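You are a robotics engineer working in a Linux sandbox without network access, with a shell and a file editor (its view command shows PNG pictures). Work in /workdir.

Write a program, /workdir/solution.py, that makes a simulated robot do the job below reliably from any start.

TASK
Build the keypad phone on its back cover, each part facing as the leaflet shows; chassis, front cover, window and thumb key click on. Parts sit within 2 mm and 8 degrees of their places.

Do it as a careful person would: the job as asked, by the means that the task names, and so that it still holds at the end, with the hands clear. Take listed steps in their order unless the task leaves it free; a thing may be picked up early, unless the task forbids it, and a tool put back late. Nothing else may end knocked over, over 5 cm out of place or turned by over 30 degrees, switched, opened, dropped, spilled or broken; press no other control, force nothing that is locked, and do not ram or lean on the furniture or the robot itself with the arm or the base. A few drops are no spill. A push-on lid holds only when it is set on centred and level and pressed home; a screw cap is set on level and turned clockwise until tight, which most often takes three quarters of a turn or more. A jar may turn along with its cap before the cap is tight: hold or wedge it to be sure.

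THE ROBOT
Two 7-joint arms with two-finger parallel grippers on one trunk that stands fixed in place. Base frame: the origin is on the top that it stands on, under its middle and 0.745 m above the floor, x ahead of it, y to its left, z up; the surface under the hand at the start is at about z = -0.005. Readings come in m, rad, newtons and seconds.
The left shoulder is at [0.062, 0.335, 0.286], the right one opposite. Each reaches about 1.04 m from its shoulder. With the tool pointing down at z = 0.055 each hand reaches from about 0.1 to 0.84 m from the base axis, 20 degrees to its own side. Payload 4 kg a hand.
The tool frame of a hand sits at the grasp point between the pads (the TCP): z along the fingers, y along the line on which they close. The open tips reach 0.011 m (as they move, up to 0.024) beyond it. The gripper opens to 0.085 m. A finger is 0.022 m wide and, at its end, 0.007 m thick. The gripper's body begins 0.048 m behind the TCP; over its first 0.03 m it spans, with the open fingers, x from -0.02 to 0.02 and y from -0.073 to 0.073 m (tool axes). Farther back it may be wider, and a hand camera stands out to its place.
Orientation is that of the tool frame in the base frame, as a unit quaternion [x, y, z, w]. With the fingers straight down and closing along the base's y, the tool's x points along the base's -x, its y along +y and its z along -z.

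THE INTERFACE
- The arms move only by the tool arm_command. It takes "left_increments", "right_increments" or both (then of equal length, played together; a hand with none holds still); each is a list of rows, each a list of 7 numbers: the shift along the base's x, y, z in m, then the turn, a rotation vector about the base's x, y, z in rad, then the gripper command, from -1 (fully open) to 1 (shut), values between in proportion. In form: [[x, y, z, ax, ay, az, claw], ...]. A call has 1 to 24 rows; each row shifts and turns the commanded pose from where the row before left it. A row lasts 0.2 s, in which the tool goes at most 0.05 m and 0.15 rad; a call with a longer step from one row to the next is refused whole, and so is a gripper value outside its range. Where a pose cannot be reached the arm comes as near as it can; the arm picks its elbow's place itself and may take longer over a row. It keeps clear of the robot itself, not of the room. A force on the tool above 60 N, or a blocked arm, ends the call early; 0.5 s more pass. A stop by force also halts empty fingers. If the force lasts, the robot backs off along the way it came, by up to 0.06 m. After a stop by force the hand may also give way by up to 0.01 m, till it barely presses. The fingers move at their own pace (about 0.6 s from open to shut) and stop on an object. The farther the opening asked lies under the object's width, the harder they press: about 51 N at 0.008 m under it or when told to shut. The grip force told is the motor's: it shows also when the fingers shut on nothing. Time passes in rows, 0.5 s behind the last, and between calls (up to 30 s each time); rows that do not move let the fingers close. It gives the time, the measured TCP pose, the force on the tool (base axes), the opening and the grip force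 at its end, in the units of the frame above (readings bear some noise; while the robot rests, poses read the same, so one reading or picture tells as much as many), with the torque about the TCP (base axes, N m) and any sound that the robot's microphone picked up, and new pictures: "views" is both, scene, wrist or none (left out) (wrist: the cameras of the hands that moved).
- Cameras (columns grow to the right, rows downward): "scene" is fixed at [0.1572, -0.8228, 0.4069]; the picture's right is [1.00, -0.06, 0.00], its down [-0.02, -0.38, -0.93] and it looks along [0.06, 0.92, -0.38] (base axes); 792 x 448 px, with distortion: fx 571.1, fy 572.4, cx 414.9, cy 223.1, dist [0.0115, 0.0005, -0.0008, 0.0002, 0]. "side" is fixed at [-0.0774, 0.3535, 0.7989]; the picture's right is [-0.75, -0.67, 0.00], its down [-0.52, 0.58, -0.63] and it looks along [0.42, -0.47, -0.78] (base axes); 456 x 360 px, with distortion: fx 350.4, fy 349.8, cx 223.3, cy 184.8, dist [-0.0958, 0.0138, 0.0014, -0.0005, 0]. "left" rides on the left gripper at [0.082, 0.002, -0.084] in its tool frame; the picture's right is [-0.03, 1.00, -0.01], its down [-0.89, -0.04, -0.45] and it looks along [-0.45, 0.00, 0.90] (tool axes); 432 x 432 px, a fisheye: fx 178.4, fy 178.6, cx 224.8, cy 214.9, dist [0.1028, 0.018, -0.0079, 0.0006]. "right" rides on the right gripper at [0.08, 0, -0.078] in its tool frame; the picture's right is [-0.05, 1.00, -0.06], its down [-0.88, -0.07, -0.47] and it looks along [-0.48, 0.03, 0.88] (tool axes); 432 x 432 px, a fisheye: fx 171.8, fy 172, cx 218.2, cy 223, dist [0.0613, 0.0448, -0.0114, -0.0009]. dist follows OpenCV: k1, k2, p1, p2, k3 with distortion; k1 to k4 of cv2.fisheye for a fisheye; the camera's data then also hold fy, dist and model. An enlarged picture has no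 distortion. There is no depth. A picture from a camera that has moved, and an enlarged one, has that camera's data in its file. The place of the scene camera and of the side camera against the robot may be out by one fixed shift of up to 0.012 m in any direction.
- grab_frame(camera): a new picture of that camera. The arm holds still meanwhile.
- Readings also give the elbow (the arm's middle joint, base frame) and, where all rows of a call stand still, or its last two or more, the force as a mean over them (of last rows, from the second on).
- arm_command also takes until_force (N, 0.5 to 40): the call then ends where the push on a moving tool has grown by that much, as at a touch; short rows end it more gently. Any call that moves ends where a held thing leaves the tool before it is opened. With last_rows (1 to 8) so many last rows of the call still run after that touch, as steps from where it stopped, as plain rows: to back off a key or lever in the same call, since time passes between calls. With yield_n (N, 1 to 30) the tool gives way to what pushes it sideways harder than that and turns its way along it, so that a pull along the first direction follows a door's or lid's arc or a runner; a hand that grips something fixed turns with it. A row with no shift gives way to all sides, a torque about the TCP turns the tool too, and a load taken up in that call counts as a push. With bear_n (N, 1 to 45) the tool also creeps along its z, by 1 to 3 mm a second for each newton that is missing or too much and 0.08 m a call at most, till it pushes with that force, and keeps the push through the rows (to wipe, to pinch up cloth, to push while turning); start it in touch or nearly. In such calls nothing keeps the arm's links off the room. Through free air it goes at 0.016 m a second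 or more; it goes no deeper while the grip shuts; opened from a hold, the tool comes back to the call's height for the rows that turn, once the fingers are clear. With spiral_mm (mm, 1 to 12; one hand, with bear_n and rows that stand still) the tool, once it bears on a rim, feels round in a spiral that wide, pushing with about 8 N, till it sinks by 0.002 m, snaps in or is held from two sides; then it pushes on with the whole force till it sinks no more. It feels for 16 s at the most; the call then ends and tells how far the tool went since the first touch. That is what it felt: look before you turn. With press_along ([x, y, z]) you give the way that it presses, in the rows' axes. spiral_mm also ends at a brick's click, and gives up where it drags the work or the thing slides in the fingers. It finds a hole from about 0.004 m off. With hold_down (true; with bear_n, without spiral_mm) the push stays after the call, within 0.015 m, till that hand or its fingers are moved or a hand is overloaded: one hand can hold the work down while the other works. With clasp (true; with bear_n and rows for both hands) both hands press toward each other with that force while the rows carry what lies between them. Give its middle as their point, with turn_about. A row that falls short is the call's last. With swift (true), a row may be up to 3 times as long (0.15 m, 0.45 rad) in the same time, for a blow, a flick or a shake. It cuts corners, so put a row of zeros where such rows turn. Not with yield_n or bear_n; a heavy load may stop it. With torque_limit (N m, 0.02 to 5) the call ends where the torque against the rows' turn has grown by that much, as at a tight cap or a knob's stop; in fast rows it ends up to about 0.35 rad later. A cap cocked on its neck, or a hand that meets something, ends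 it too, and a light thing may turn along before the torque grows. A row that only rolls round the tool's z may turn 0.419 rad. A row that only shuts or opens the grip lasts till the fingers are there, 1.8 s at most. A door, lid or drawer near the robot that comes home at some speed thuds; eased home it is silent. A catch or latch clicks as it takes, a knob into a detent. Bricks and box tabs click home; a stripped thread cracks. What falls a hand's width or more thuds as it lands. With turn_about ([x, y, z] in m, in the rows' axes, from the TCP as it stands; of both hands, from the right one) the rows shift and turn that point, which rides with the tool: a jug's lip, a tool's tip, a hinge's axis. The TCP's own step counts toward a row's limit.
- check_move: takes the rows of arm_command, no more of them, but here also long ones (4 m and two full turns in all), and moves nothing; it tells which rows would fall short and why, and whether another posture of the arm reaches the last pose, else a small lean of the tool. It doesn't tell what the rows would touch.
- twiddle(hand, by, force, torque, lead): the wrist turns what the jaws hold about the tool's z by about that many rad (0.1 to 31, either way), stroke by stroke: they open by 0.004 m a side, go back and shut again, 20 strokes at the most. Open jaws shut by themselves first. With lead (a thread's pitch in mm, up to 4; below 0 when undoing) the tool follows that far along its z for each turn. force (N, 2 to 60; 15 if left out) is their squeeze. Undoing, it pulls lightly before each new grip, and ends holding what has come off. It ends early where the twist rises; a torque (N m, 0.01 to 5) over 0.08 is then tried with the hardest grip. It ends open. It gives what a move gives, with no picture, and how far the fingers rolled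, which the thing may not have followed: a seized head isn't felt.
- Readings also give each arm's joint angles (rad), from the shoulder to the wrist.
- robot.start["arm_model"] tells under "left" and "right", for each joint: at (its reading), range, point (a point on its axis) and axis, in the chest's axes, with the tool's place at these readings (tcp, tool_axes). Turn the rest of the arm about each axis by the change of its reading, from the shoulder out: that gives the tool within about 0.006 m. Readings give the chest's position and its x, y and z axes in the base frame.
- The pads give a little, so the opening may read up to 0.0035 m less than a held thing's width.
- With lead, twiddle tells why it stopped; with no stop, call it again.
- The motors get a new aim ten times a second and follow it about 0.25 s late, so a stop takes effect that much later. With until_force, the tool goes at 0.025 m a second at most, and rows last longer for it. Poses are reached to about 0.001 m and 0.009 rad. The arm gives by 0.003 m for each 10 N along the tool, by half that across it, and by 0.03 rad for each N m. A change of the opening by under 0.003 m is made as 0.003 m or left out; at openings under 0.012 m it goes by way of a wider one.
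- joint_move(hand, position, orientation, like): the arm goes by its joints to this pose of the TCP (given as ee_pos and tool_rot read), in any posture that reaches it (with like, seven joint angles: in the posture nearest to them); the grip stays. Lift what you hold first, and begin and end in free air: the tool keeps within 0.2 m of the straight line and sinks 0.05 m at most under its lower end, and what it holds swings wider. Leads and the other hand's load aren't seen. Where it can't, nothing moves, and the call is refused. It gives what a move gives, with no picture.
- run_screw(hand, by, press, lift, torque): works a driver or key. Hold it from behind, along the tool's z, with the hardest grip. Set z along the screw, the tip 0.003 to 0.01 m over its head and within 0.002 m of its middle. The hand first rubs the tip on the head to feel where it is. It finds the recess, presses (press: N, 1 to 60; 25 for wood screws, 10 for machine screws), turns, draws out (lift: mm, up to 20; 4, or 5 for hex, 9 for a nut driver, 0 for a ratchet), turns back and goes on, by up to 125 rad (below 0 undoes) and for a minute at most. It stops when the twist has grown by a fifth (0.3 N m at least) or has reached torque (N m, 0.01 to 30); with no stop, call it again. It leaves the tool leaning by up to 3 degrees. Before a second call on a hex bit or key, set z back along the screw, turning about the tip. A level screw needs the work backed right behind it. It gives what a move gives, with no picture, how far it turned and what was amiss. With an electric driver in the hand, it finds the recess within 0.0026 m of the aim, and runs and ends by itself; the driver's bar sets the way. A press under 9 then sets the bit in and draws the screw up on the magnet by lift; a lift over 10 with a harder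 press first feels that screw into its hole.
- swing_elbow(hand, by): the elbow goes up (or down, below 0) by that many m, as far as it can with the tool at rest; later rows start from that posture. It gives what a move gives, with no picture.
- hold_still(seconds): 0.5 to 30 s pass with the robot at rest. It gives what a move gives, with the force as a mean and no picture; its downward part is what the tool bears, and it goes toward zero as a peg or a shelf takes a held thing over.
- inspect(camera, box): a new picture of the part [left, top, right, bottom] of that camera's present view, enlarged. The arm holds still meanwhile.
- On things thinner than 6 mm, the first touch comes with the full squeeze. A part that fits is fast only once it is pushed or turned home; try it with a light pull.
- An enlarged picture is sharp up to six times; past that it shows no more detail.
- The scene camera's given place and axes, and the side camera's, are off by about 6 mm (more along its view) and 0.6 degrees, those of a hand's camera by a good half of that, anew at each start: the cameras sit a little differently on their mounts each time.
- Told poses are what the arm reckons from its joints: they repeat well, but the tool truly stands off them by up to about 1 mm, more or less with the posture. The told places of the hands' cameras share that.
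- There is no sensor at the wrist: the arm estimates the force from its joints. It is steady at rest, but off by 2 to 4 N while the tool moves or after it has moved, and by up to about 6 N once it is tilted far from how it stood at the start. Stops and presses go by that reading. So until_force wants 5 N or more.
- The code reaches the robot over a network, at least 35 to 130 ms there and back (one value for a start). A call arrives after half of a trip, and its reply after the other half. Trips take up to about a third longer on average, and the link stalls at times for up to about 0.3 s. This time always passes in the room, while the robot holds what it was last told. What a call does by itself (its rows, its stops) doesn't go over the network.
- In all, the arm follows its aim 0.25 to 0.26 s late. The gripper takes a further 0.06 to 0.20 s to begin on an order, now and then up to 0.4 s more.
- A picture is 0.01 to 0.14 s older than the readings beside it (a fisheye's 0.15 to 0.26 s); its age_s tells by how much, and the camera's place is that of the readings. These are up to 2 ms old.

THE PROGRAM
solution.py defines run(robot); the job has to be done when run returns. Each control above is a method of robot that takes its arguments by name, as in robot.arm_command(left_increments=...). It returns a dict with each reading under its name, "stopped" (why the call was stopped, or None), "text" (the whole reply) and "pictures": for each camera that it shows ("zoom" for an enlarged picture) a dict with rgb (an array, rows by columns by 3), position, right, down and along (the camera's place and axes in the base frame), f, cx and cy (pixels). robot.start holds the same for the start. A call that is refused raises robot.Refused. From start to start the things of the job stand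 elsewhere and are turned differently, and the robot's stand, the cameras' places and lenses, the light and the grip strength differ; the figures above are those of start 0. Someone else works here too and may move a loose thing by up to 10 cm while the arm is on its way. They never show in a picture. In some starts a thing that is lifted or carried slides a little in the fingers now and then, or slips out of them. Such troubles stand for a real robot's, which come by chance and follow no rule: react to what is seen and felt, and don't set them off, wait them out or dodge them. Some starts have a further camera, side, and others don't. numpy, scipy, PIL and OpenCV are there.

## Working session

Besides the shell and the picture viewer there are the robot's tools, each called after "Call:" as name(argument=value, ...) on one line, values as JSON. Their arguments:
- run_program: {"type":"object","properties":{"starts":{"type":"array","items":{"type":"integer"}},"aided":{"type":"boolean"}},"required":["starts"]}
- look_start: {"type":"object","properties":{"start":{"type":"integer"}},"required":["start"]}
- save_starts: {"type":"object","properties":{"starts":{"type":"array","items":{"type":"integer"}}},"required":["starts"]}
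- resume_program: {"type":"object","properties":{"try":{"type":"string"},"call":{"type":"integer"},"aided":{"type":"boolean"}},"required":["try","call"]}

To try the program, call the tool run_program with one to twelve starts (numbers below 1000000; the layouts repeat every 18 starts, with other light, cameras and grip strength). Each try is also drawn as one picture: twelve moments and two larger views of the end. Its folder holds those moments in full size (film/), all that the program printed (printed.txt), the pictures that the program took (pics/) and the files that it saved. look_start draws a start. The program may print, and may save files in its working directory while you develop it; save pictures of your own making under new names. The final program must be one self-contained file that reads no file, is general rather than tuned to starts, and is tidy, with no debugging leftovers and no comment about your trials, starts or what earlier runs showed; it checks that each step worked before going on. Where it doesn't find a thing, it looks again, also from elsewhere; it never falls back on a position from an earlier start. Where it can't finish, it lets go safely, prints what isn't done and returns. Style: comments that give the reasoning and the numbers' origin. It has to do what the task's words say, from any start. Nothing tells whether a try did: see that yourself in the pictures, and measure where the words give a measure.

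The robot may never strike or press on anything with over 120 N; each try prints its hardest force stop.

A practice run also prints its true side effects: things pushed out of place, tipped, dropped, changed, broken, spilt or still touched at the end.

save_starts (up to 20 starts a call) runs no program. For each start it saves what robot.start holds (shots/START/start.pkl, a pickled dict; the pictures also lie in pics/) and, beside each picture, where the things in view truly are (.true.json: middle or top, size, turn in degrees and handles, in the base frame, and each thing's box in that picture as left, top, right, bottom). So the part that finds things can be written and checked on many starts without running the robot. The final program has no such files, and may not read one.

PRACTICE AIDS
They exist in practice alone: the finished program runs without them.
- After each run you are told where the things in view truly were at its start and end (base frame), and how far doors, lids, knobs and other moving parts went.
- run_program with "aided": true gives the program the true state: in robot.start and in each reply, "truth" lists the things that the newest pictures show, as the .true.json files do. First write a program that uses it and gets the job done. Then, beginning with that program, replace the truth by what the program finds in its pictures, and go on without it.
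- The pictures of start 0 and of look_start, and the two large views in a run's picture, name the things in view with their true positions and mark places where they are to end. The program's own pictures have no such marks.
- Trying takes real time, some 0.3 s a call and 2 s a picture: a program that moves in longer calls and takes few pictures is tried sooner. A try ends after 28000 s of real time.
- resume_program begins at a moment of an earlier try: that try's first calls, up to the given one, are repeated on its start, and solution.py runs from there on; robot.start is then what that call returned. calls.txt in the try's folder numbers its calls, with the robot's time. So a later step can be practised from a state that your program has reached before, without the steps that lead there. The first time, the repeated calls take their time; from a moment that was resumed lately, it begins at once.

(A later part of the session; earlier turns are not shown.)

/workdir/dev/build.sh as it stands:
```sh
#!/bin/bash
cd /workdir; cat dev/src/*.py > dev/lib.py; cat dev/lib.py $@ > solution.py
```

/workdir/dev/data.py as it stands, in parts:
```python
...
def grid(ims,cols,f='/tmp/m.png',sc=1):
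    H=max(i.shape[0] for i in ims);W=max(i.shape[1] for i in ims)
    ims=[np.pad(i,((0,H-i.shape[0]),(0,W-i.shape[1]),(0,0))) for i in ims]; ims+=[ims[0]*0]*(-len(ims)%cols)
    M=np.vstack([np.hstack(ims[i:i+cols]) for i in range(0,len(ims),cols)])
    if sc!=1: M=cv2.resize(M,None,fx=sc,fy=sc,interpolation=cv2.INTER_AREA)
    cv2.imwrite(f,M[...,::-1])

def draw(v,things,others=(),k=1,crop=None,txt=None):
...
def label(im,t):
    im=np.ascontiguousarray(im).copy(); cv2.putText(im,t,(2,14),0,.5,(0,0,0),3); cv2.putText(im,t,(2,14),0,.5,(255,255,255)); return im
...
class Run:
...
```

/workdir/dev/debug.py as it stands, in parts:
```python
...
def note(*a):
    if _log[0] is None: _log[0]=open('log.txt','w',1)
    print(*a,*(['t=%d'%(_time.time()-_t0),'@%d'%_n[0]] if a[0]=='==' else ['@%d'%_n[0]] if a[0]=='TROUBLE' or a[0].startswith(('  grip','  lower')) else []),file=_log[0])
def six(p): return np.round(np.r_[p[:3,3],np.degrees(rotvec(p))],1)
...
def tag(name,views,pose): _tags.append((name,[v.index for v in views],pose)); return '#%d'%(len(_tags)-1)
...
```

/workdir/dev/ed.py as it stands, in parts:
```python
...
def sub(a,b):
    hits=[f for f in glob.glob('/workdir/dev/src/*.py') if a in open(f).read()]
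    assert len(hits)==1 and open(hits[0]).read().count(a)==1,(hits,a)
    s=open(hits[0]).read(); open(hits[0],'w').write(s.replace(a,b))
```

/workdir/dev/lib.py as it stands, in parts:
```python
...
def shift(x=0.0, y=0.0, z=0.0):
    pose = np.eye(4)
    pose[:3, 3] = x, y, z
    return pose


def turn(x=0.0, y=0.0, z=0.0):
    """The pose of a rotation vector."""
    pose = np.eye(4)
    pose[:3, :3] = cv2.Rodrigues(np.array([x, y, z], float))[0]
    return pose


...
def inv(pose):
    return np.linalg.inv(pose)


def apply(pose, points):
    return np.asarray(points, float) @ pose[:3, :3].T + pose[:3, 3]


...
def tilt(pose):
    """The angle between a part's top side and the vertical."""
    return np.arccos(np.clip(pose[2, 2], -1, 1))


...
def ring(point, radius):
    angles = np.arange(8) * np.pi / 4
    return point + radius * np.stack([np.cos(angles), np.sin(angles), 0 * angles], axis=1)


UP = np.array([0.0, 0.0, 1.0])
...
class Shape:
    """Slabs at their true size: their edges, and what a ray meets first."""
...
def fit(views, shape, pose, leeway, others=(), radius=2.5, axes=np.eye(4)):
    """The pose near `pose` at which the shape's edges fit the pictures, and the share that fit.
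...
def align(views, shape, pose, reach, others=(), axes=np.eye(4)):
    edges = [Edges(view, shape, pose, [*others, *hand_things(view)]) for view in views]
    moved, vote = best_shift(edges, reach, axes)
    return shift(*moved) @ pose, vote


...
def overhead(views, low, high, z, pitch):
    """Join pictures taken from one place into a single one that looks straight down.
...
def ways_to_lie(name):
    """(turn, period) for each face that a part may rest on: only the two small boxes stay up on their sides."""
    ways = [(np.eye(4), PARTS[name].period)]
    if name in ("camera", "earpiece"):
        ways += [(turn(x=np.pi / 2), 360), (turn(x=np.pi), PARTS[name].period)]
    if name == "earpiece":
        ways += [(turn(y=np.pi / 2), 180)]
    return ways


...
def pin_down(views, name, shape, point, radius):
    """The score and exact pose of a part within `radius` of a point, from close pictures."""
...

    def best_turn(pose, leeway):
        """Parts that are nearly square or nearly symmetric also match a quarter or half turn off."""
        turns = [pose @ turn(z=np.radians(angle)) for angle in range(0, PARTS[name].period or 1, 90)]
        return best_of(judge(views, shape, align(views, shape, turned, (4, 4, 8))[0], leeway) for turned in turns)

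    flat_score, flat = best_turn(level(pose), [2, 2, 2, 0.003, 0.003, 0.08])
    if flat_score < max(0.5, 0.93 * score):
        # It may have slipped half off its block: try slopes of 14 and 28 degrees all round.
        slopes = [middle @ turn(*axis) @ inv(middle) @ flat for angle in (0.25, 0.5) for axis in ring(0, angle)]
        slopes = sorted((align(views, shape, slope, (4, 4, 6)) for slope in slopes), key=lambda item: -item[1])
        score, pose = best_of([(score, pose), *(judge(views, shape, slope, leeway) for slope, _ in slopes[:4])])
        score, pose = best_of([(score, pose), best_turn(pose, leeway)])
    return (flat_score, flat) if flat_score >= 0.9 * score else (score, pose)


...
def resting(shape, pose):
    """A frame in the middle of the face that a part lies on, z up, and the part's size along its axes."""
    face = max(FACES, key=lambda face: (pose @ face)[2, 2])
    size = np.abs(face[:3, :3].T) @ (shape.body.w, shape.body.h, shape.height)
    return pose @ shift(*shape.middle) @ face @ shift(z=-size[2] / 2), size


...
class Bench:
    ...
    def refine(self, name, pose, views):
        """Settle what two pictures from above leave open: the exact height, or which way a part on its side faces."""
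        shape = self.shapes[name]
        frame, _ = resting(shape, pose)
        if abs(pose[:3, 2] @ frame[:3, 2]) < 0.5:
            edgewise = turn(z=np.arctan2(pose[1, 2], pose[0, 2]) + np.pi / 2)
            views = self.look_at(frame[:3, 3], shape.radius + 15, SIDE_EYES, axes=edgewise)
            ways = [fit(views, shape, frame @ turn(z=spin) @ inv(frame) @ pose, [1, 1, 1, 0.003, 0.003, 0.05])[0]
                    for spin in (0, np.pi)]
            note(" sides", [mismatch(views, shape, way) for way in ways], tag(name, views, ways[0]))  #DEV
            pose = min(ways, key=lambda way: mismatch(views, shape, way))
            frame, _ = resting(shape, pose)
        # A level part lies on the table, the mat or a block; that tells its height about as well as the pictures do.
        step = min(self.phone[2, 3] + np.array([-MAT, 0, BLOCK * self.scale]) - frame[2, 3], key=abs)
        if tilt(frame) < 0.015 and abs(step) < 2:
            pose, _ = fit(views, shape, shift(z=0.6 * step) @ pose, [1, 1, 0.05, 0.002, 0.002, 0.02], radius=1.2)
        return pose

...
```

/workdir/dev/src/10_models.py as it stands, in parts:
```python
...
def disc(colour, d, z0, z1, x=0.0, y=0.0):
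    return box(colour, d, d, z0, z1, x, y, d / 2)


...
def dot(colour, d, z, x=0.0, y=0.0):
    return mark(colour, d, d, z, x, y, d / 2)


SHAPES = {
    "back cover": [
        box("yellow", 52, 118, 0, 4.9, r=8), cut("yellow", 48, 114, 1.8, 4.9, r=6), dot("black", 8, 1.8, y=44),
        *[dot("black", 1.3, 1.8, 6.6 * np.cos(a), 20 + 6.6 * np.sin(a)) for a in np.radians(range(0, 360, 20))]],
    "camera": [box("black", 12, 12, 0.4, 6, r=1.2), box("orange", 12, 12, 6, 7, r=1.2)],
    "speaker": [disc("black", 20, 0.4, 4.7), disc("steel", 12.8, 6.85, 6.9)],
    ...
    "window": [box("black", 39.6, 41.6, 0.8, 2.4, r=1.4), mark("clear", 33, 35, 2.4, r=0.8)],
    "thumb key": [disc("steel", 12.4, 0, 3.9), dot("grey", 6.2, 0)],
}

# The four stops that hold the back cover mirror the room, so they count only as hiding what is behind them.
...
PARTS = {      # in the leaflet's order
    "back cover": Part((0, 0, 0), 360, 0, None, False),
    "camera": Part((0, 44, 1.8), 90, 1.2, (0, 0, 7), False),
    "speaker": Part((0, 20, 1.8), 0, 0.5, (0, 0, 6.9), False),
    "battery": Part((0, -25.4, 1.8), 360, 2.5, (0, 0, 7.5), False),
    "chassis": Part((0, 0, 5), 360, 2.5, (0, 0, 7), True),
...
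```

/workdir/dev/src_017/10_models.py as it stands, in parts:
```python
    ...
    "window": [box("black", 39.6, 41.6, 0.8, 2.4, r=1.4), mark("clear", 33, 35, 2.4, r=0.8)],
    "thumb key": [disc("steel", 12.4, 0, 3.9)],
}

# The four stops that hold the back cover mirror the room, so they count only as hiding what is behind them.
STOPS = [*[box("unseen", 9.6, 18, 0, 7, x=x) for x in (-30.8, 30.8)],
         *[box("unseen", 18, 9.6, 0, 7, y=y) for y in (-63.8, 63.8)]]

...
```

```bash
cd /workdir && cat dev/data.py dev/show.py dev/ed.py dev/py && cat dev/_a.py | head -60 && ls runs
```

```text
import sys,glob,pickle; sys.path.insert(0,'/workdir/dev')
from lib import *
import lib
def load(l):
    D=pickle.load(open([f for f in sorted(glob.glob('/workdir/runs/*_start%d/data.pkl'%l))][0],'rb'))
    vs=[]
    for tag,side,d in D['views']:
        v=View.__new__(View); v.__dict__.update(d); v.tag=tag; v.side=side; vs.append(v)
    D['views']=vs
    return D
def tpose(t):
    c=1000*np.array(t['centre']); c[2]=1000*t['foot_top_z'][0] if t['tilt']<2 else c[2]-500*t['size'][2]
    return shift(*c)@turn(z=np.radians(t['yaw']))
def grid(ims,cols,f='/tmp/m.png',sc=1):
    H=max(i.shape[0] for i in ims);W=max(i.shape[1] for i in ims)
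    ims=[np.pad(i,((0,H-i.shape[0]),(0,W-i.shape[1]),(0,0))) for i in ims]; ims+=[ims[0]*0]*(-len(ims)%cols)
    M=np.vstack([np.hstack(ims[i:i+cols]) for i in range(0,len(ims),cols)])
    if sc!=1: M=cv2.resize(M,None,fx=sc,fy=sc,interpolation=cv2.INTER_AREA)
    cv2.imwrite(f,M[...,::-1])

def draw(v,things,others=(),k=1,crop=None,txt=None):
    im=cv2.resize(v.rgb,None,fx=k,fy=k,interpolation=cv2.INTER_CUBIC); allp=[]
    for sh,po in things:
        e=Edges(v,sh,po,[t for t in things if t[1] is not po]+list(others))
        for p,t in zip((e.pixels+.5)*k-.5,e.trust): cv2.circle(im,(int(round(p[0]*8)),int(round(p[1]*8))),5,(255,0,255) if t==1 else (0,255,0),-1,cv2.LINE_AA,3); allp.append(p)
    if crop and allp:
        allp=np.array(allp); c=(allp.min(0)+allp.max(0))/2; h=np.ptp(allp,axis=0).max()*.58+4
        im=cv2.resize(cv2.getRectSubPix(im,(int(2*h),int(2*h)),tuple(c.tolist())),(crop,crop),interpolation=cv2.INTER_AREA)
    elif crop: im=cv2.resize(im,(crop,crop))
    if txt: cv2.putText(im,txt,(2,12),0,.42,(255,255,255))
    return im
def load5(i):
    d=pickle.load(open(glob.glob('/workdir/runs/005_start0/%03d_*.pkl'%i)[0],'rb')); x=np.load('/workdir/runs/005_start0/he.npy')
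    v=View(d); v.pose=v.told@nudge(np.r_[x[:3]*1000,x[3:6]]); v.gap=d['gap']*1000
    v.tool=shift(*d['tcp']*1000); v.tool[:3,:3]=d['R']; v.truth=d['truth']; return v
def report(v):
    o='   %.1f '%v.gap
    for sh,p in hand_things(v)[:2]:
        if not v.covers(v.project(apply(p,sh.middle))): continue
        e=Edges(v,sh,p).search(.6); loc=inv(v.pose)@p; P=e.points
        for name,m,ax in(('strip',(P[:,2]>10.5)&(abs(P[:,0]-1.6)<.01),0),('out',(P[:,2]>9.5)&(P[:,0]>6.49),0),('heel',(P[:,2]>9.5)&(P[:,1]>37.2)&(P[:,0]>1.6),1)):
            J=e.travel(loc@shift(*1e-3*np.eye(3)[ax]))/1e-3
            o+=' %s %5.2f'%(name,np.median(e.offsets[m,0]/J[m])) if m.any() else ' %s  -   '%name
        o+=' |'
    print(o)
def loadrun(r):
    D=pickle.load(open(glob.glob('/workdir/runs/%s/data.pkl'%r)[0],'rb')); vs=[]
    for tag,side,d in D['views']:
        v=View.__new__(View); v.__dict__.update(d); v.tag=tag; v.side=side; vs.append(v)
    D['views']=vs
    return D
def label(im,t):
    im=np.ascontiguousarray(im).copy(); cv2.putText(im,t,(2,14),0,.5,(0,0,0),3); cv2.putText(im,t,(2,14),0,.5,(255,255,255)); return im
def calibrated(l):
    D=load(l); K=pickle.load(open('/workdir/dev/calib.pkl','rb'))
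    for v in D['views']: v.pose=v.told@K[l,v.side][0]
    D['cover']={s:K[l,s][1] for s in('left','right')}; D['scale']=(K[l,'left'][2]+K[l,'right'][2])/2
    return D
def maps(D,pitch=1.):
    out=[]
    for s in('left','right'):
        V=[v for v in D['views'] if v.tag=='tile' and v.side==s]
        out.append(overhead(V,(-50,-140 if s=='left' else -460),(540,460 if s=='left' else 140),D['cover'][s][2,3]+9,pitch))
    return out
lib.note=print; lib.six=six=lambda p: np.round(np.r_[p[:3,3],np.degrees(rotvec(p))],1); lib.tag=lambda *a:''
np.set_printoptions(precision=2,suppress=True,linewidth=200)
class Run:
    def __init__(s,r):
        s.dir=sorted(glob.glob('/workdir/runs/%s'%r))[-1]; s.__dict__.update(pickle.load(open(s.dir+'/meta.pkl','rb'))); s.files=sorted(glob.glob(s.dir+'/pics/*_zoom.png'),key=lambda f:int(f.split('/')[-1].split('_')[0]))
    def view(s,i):
        v=View.__new__(View); v.__dict__.update(s.views[i]); v.rgb=np.ascontiguousarray(cv2.imread(s.files[i])[...,::-1]); return v
    def tag(s,k):
        n,I,p=s.tags[k]; return n,[s.view(i) for i in I],(Shape(SHAPES[n],s.scale) if isinstance(n,str) else assembly(list(n),s.scale)),p
    def show(s,k,crop=None):
        n,V,sh,p=s.tag(k); return [draw(v,[(sh,p)] if p is not None else [],k=2 if crop else 1,crop=crop,txt='#%d %s'%(k,n if isinstance(n,str) else n[-1])) for v in V]
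from data import *
R=Run(sys.argv[1]); ims=[i for k in sys.argv[2:] for i in R.show(int(k))]; grid(ims,min(4,len(ims)))
import glob
def sub(a,b):
    hits=[f for f in glob.glob('/workdir/dev/src/*.py') if a in open(f).read()]
    assert len(hits)==1 and open(hits[0]).read().count(a)==1,(hits,a)
    s=open(hits[0]).read(); open(hits[0],'w').write(s.replace(a,b))
#!/bin/bash
PYTHONPATH=$PYTHONPATH:/workdir/dev exec python3 "$@"
from data import *
import re
cases=[('022_start23',10),('022_start23',11)]
for d in sorted(glob.glob('/workdir/runs/01[78]*')+glob.glob('/workdir/runs/02[01]*')):
    for l in open(d+'/log.txt'):
        if l.startswith(' look thumb'): cases.append((d.split('/')[-1],int(l.split('#')[1])))
ims=[]
for r,k in cases:
    R=Run(r); n,V,sh,p=R.tag(k); c=apply(p,sh.middle); o=[]
    for way in(np.eye(4),turn(x=np.pi)):
        q=align(V,sh,shift(*c)@way@shift(*-sh.middle),(8,8,6))[0]; q,s=fit(V,sh,q,[2,2,2,.1,.1,.08]); o+=[s,max(likeness(v,sh,q) for v in V)]
    print(r,k,np.array(o),'%.2f'%(o[2]/o[0]))
    if len(ims)<4: ims+=[draw(v,[(sh,q)],k=3,crop=250) for v in V]
grid(ims,4)
002_start0
005_start0
006_start0
007_start0
007_start12
008_start6
009_start1
009_start10
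009_start11
009_start13
009_start2
009_start3
009_start4
009_start5
009_start6
009_start7
009_start8
009_start9
010_start14
010_start15
010_start16
010_start17
011_start4
012_start4
013_start4
014_start4
015_start4
015_start9
016_start0
016_start12
016_start4
016_start9
017_start12
017_start4
017_start9
018_start18
018_start19
018_start20
018_start21
018_start23
018_start24
018_start25
018_start26
019_start21
020_start24
021_start20
022_start23
```

```bash
cd /workdir && cat > dev/_a.py <<'E'
from data import *
cases=[('022_start23',10),('022_start23',11)]
for d in sorted(glob.glob('/workdir/runs/01[78]*')+glob.glob('/workdir/runs/02[01]*')):
    for l in open(d+'/log.txt'):
        if l.startswith(' look thumb'): cases.append((d.split('/')[-1],int(l.split('#')[1])))
ims=[]
for r,k in cases[:12]:
    R=Run(r); n,V,sh,p=R.tag(k); c=apply(p,sh.middle)
    for v in V:
        f=overhead([v],c[:2]-10,c[:2]+10,c[2]+2,0.125); ims.append(label(f.rgb,r[-7:]+' %d'%k))
grid(ims,8)
E
dev/build.sh dev/debug.py; dev/py dev/_a.py
```

```text
(no output)
```

View /tmp/m.png

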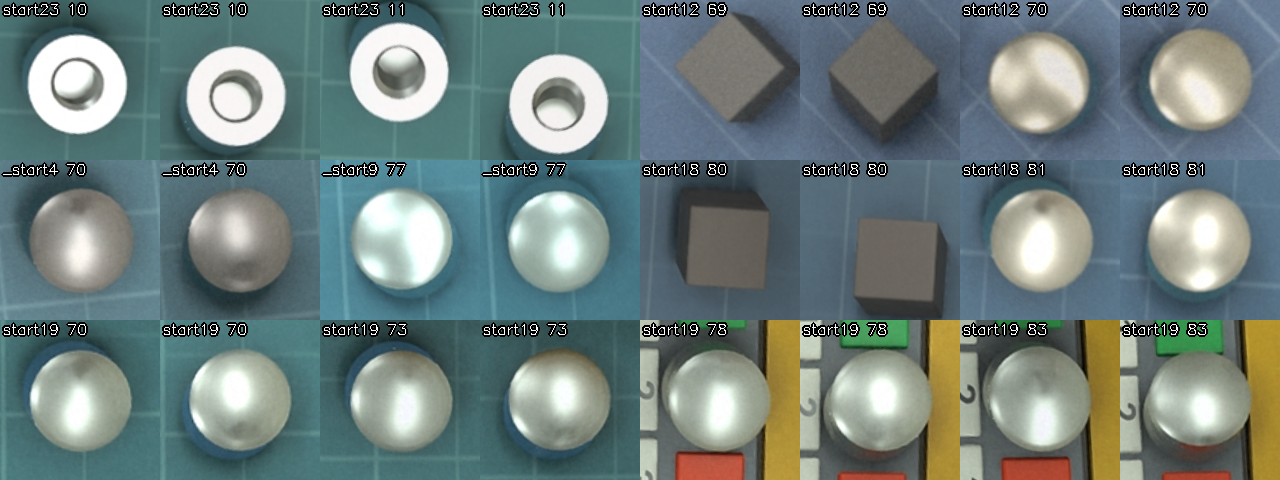

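```bash
cd /workdir && cat > dev/_a.py <<'E'
from data import *
cases=[('022_start23',10),('022_start23',11)]
for d in sorted(glob.glob('/workdir/runs/01[78]*')+glob.glob('/workdir/runs/02[01]*')):
    for l in open(d+'/log.txt'):
        if l.startswith(' look thumb'): cases.append((d.split('/')[-1],int(l.split('#')[1])))
ims=[]
for r,k in cases:
    R=Run(r); n,V,sh,p=R.tag(k); c=apply(p,sh.middle); o=[]
    for d in (6.2,6.6):
      s2=Shape([disc("steel", 12.4, 0, 3.9), dot("black", d, 0)],R.scale)
      for way in(np.eye(4),turn(x=np.pi)):
        q=align(V,s2,shift(*c)@way@shift(*-sh.middle),(8,8,6))[0]; q,s=fit(V,s2,q,[2,2,2,.1,.1,.08]); o+=[s]
      so=Shape([disc("grey",d,0,.05)],R.scale)
      q2,s=fit(V,so,q,[.5,.5,1,.01,.01,.01],radius=1.2); o+=[s]
    print(r,k,np.array(o),six(q)[2:5]-[R.axes[2,3],0,0])
    if len(ims)<4: ims+=[draw(v,[(s2,q)],k=3,crop=250) for v in V]
grid(ims,4)
E
dev/py dev/_a.py
```

```text
022_start23 10 [0.82 0.63 0.61 0.82 0.82 0.87] [   4.76 -179.8     0.  ]
022_start23 11 [0.77 0.61 0.57 0.77 0.74 0.7 ] [   4.36 -179.6     0.  ]
017_start12 69 [0.17 0.12 0.04 0.17 0.12 0.04] [  7.28 178.5    0.  ]
017_start12 70 [0.55 0.38 0.03 0.55 0.38 0.02] [   3.48 -179.7    -0.  ]
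017_start4 70 [0.61 0.43 0.03 0.61 0.43 0.04] [  3.92 179.9   -0.  ]
017_start9 77 [0.52 0.35 0.05 0.52 0.37 0.06] [  3.93 178.4    0.  ]
018_start18 80 [0.2  0.14 0.04 0.2  0.14 0.05] [  5.32 178.3   -0.  ]
018_start18 81 [0.74 0.52 0.03 0.74 0.52 0.04] [  3.42 179.6    0.  ]
018_start19 70 [0.76 0.53 0.03 0.76 0.53 0.02] [  4.07 179.9    0.  ]
018_start19 73 [0.65 0.45 0.04 0.65 0.46 0.04] [  3.87 178.8   -0.  ]
018_start19 78 [0.63 0.44 0.02 0.63 0.44 0.03] [  25.97 -179.7     0.  ]
018_start19 83 [0.63 0.45 0.06 0.63 0.45 0.06] [ 29.17 174.     0.  ]
018_start21 70 [0.62 0.44 0.07 0.62 0.44 0.07] [  10.96 -179.8     0.  ]
018_start24 108 [0.59 0.41 0.04 0.59 0.41 0.03] [   3.97 -179.7     0.  ]
018_start26 74 [0.67 0.47 0.03 0.67 0.47 0.03] [  12.23 -179.2     0.  ]
018_start26 76 [0.19 0.14 0.02 0.19 0.14 0.02] [   6.13 -178.4     0.  ]
018_start26 77 [0.15 0.1  0.17 0.15 0.09 0.15] [   7.13 -179.9    -0.  ]
018_start26 78 [0.12 0.07 0.13 0.12 0.07 0.1 ] [  5.43 179.4   -0.  ]
018_start26 79 [0.72 0.51 0.03 0.72 0.51 0.03] [  11.63 -179.6     0.  ]
020_start24 6 [0.55 0.39 0.04 0.55 0.4  0.03] [  4.15 179.7   -0.  ]
021_start20 80 [0.61 0.46 0.04 0.61 0.43 0.05] [  3.92 179.9    0.  ]
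```

View /tmp/m.png

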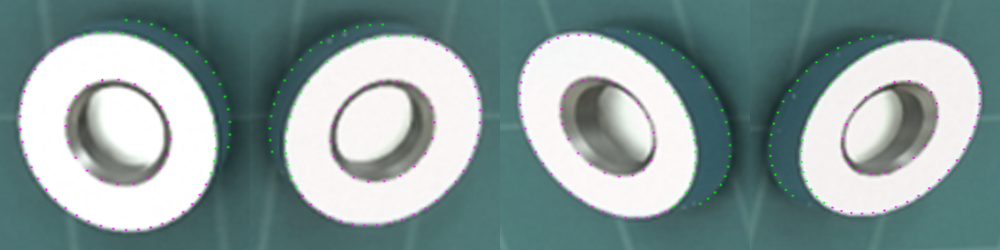

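```bash
cd /workdir && cat > dev/_e.py <<'E'
from ed import sub
sub('''    "thumb key": [disc("steel", 12.4, 0, 3.9), dot("grey", 6.2, 0)],
}
''','''    "thumb key": [disc("steel", 12.4, 0, 3.9)],
}

# A disc has the same outline either way up. The speaker's magnet tells its top, the thumb key's socket its underside.
TELLTALES = {"speaker": SHAPES["speaker"][1], "thumb key": disc("grey", 6.6, 0, 0.05)}
''')
sub('''    if name in ("camera", "earpiece"):
        ways += [(turn(x=np.pi / 2), 360), (turn(x=np.pi), PARTS[name].period)]
''','''    if name in ("camera", "earpiece", "speaker"):
        ways += [(turn(x=np.pi), PARTS[name].period)]
    if name in ("camera", "earpiece"):
        ways += [(turn(x=np.pi / 2), 360)]
''')
sub('''    """(turn, period) for each face that a part may rest on: only the two small boxes stay up on their sides."""''',
'''    """(turn, period) for each look of a lying part. Only small parts tumble, and only boxes stay up on their sides."""''')
sub('''        """Settle what two pictures from above leave open: the exact height, or which way a part on its side faces."""
        shape = self.shapes[name]
        frame, _ = resting(shape, pose)
''','''        """Settle what the outline leaves open: which way a disc or a part on its side faces, and the exact height."""
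        shape = self.shapes[name]
        if name in TELLTALES:
            telltale = Shape([TELLTALES[name]], self.scale)
            hidden, shown = sorted((pose, pose @ shift(z=shape.body.z0 + shape.body.z1) @ turn(x=np.pi)),
                                   key=lambda way: apply(way, telltale.height * UP)[2])
            _, share = fit(views, telltale, shown, [0.5, 0.5, 1, 0.01, 0.01, 0.01], radius=1.5)
            note(" telltale %.2f" % share)  #DEV
            pose = shown if share > 0.25 else hidden
        frame, _ = resting(shape, pose)
''')
sub('''        # It may have slipped half off its block: try slopes of 14 and 28 degrees all round.
        slopes = [middle @ turn(*axis) @ inv(middle) @ flat for angle in (0.25, 0.5) for axis in ring(0, angle)]''',
'''        # It may lean on its block or on the phone: try slopes of 14, 29 and 43 degrees all round.
        slopes = [middle @ turn(*axis) @ inv(middle) @ flat for angle in (0.25, 0.5, 0.75) for axis in ring(0, angle)]''')
E
dev/py dev/_e.py; dev/build.sh dev/debug.py
cat > dev/_a.py <<'E'
from data import *
cases=[('022_start23',2,'speaker'),('019_start21',18,'speaker'),('022_start23',10,'thumb key'),('022_start23',11,'thumb key')]
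for d in sorted(glob.glob('/workdir/runs/01[78]*')+glob.glob('/workdir/runs/02[01]*')):
    for l in open(d+'/log.txt'):
        if l.startswith(' look speaker'): cases.append((d.split('/')[-1],int(l.split('#')[1]),'speaker'))
for r,k,name in cases[:26]:
    R=Run(r); n,V,sh,p=R.tag(k)
    if p is None: continue
    shape=Shape(SHAPES[name],R.scale); c=apply(p,sh.middle); c[2]=R.axes[2,3]+4
    s,pose=pin_down(V,name,shape,c,35)
    if pose is None: print(r,k,'none'); continue
    telltale = Shape([TELLTALES[name]], R.scale)
    hidden, shown = sorted((pose, pose @ shift(z=shape.body.z0 + shape.body.z1) @ turn(x=np.pi)), key=lambda way: apply(way, telltale.height * UP)[2])
    _, share = fit(V, telltale, shown, [0.5, 0.5, 1, 0.01, 0.01, 0.01], radius=1.5)
    print(r,k,name,'%.2f tilt %.0f z %.1f telltale %.2f'%(s,np.degrees(tilt(pose)),pose[2,3]-R.axes[2,3],share))
E
dev/py dev/_a.py
```

```text
022_start23 2 speaker 0.76 tilt 180 z 6.6 telltale 0.00
019_start21 18 speaker 0.77 tilt 168 z 12.5 telltale 0.03
022_start23 10 thumb key 0.81 tilt 0 z 0.9 telltale 0.84
022_start23 11 thumb key 0.77 tilt 0 z 0.5 telltale 0.70
017_start12 6 speaker 0.75 tilt 0 z 0.3 telltale 0.88
017_start4 6 speaker 0.86 tilt 0 z 0.2 telltale 0.86
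017_start9 9 speaker 0.77 tilt 0 z 0.3 telltale 0.88
018_start18 6 speaker 0.76 tilt 0 z 7.0 telltale 0.91
018_start18 8 speaker 0.75 tilt 0 z 7.2 telltale 0.89
018_start19 6 speaker 0.74 tilt 0 z -0.0 telltale 0.70
018_start20 6 speaker 0.69 tilt 0 z -0.5 telltale 0.69
018_start20 8 speaker 0.20 tilt 138 z 27.7 telltale 0.21
018_start20 9 speaker 0.77 tilt 0 z -0.2 telltale 0.81
018_start20 11 speaker 0.46 tilt 135 z 7.0 telltale 0.28
018_start20 12 speaker 0.65 tilt 0 z -0.2 telltale 0.66
018_start20 14 speaker 0.73 tilt 0 z -0.0 telltale 0.75
018_start20 15 speaker 0.80 tilt 0 z 0.6 telltale 0.84
018_start21 6 speaker 0.82 tilt 0 z 0.1 telltale 0.84
018_start21 8 speaker 0.83 tilt 0 z -0.4 telltale 0.87
018_start23 6 speaker 0.88 tilt 0 z 6.9 telltale 0.90
018_start24 12 speaker 0.87 tilt 0 z 1.6 telltale 0.88
018_start24 14 speaker 0.87 tilt 0 z 0.8 telltale 0.85
018_start25 6 speaker 0.86 tilt 0 z 0.5 telltale 0.86
018_start25 8 speaker 0.83 tilt 0 z 0.6 telltale 0.83
018_start25 9 speaker 0.87 tilt 0 z 0.3 telltale 0.89
018_start25 11 speaker 0.80 tilt 0 z 0.4 telltale 0.79
```

```bash
cd /workdir && grep -n "look speaker" runs/018_start20/log.txt runs/019_start21/log.txt | cut -c1-170 | head -12; cat > dev/_a.py <<'E'
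from data import *
ims=[]
for r,k,name in [('018_start20',8,'speaker'),('018_start20',11,'speaker'),('019_start21',18,'speaker')]:
    R=Run(r); n,V,sh,p=R.tag(k)
    shape=Shape(SHAPES[name],R.scale); c=apply(p,sh.middle); c[2]=R.axes[2,3]+4
    s,pose=pin_down(V,name,shape,c,35)
    ims+=[draw(v,[(shape,pose)]) for v in V]
grid(ims,6,sc=.55)
E
dev/py dev/_a.py
```

```text
runs/018_start20/log.txt:30: look speaker [377.49 148.84   4.25] 0.69 [379.  152.3  -0.3  -0.   -0.   -0. ] #6
runs/018_start20/log.txt:37: look speaker [301.22  14.44   4.77] 0.71 [316.9  50.8   0.2   0.   -0.   -0. ] #8
runs/018_start20/log.txt:38: look speaker [316.86  50.79   3.51] 0.77 [316.8  50.9   0.    0.   -0.   -0. ] #9
runs/018_start20/log.txt:46: look speaker [301.22  14.44   4.77] 0.73 [321.   49.4   0.4   0.   -0.   -0. ] #11
runs/018_start20/log.txt:47: look speaker [320.99  49.4    3.71] 0.65 [321.1  49.4   0.    0.   -0.   -0. ] #12
runs/018_start20/log.txt:55: look speaker [301.22  14.44   4.77] 0.73 [325.3  48.2   0.2   0.   -0.   -0. ] #14
runs/018_start20/log.txt:56: look speaker [325.32  48.22   3.55] 0.80 [325.1  48.2   0.8  -0.   -0.    0. ] #15
runs/019_start21/log.txt:41: look speaker [322.43 136.72   7.6 ] 0.85 [322.3 140.4   3.7   0.   -0.   -0. ] #11
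runs/019_start21/log.txt:47: look speaker [322.32 140.41   7.6 ] 0.83 [322.7 140.5   4.2   0.   -0.    0. ] #13
runs/019_start21/log.txt:53: look speaker [328.6  120.89   7.6 ] 0.85 [322.3 140.6   3.7   0.   -0.    0. ] #15
runs/019_start21/log.txt:54: look speaker [322.3  140.61   7.09] 0.84 [322.4 140.7   3.7   0.   -0.    0. ] #16
runs/019_start21/log.txt:61: look speaker [254.3  -43.81   8.36] 0.18 [230.9 -16.5   1.6   0.   -0.    0. ] #18
```

View /tmp/m.png

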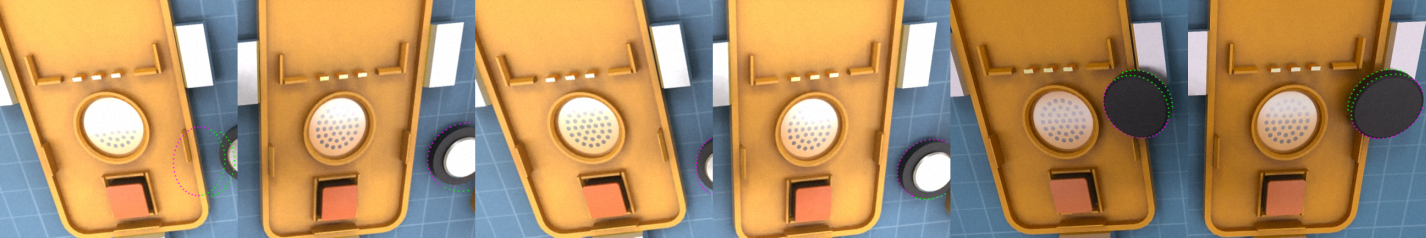

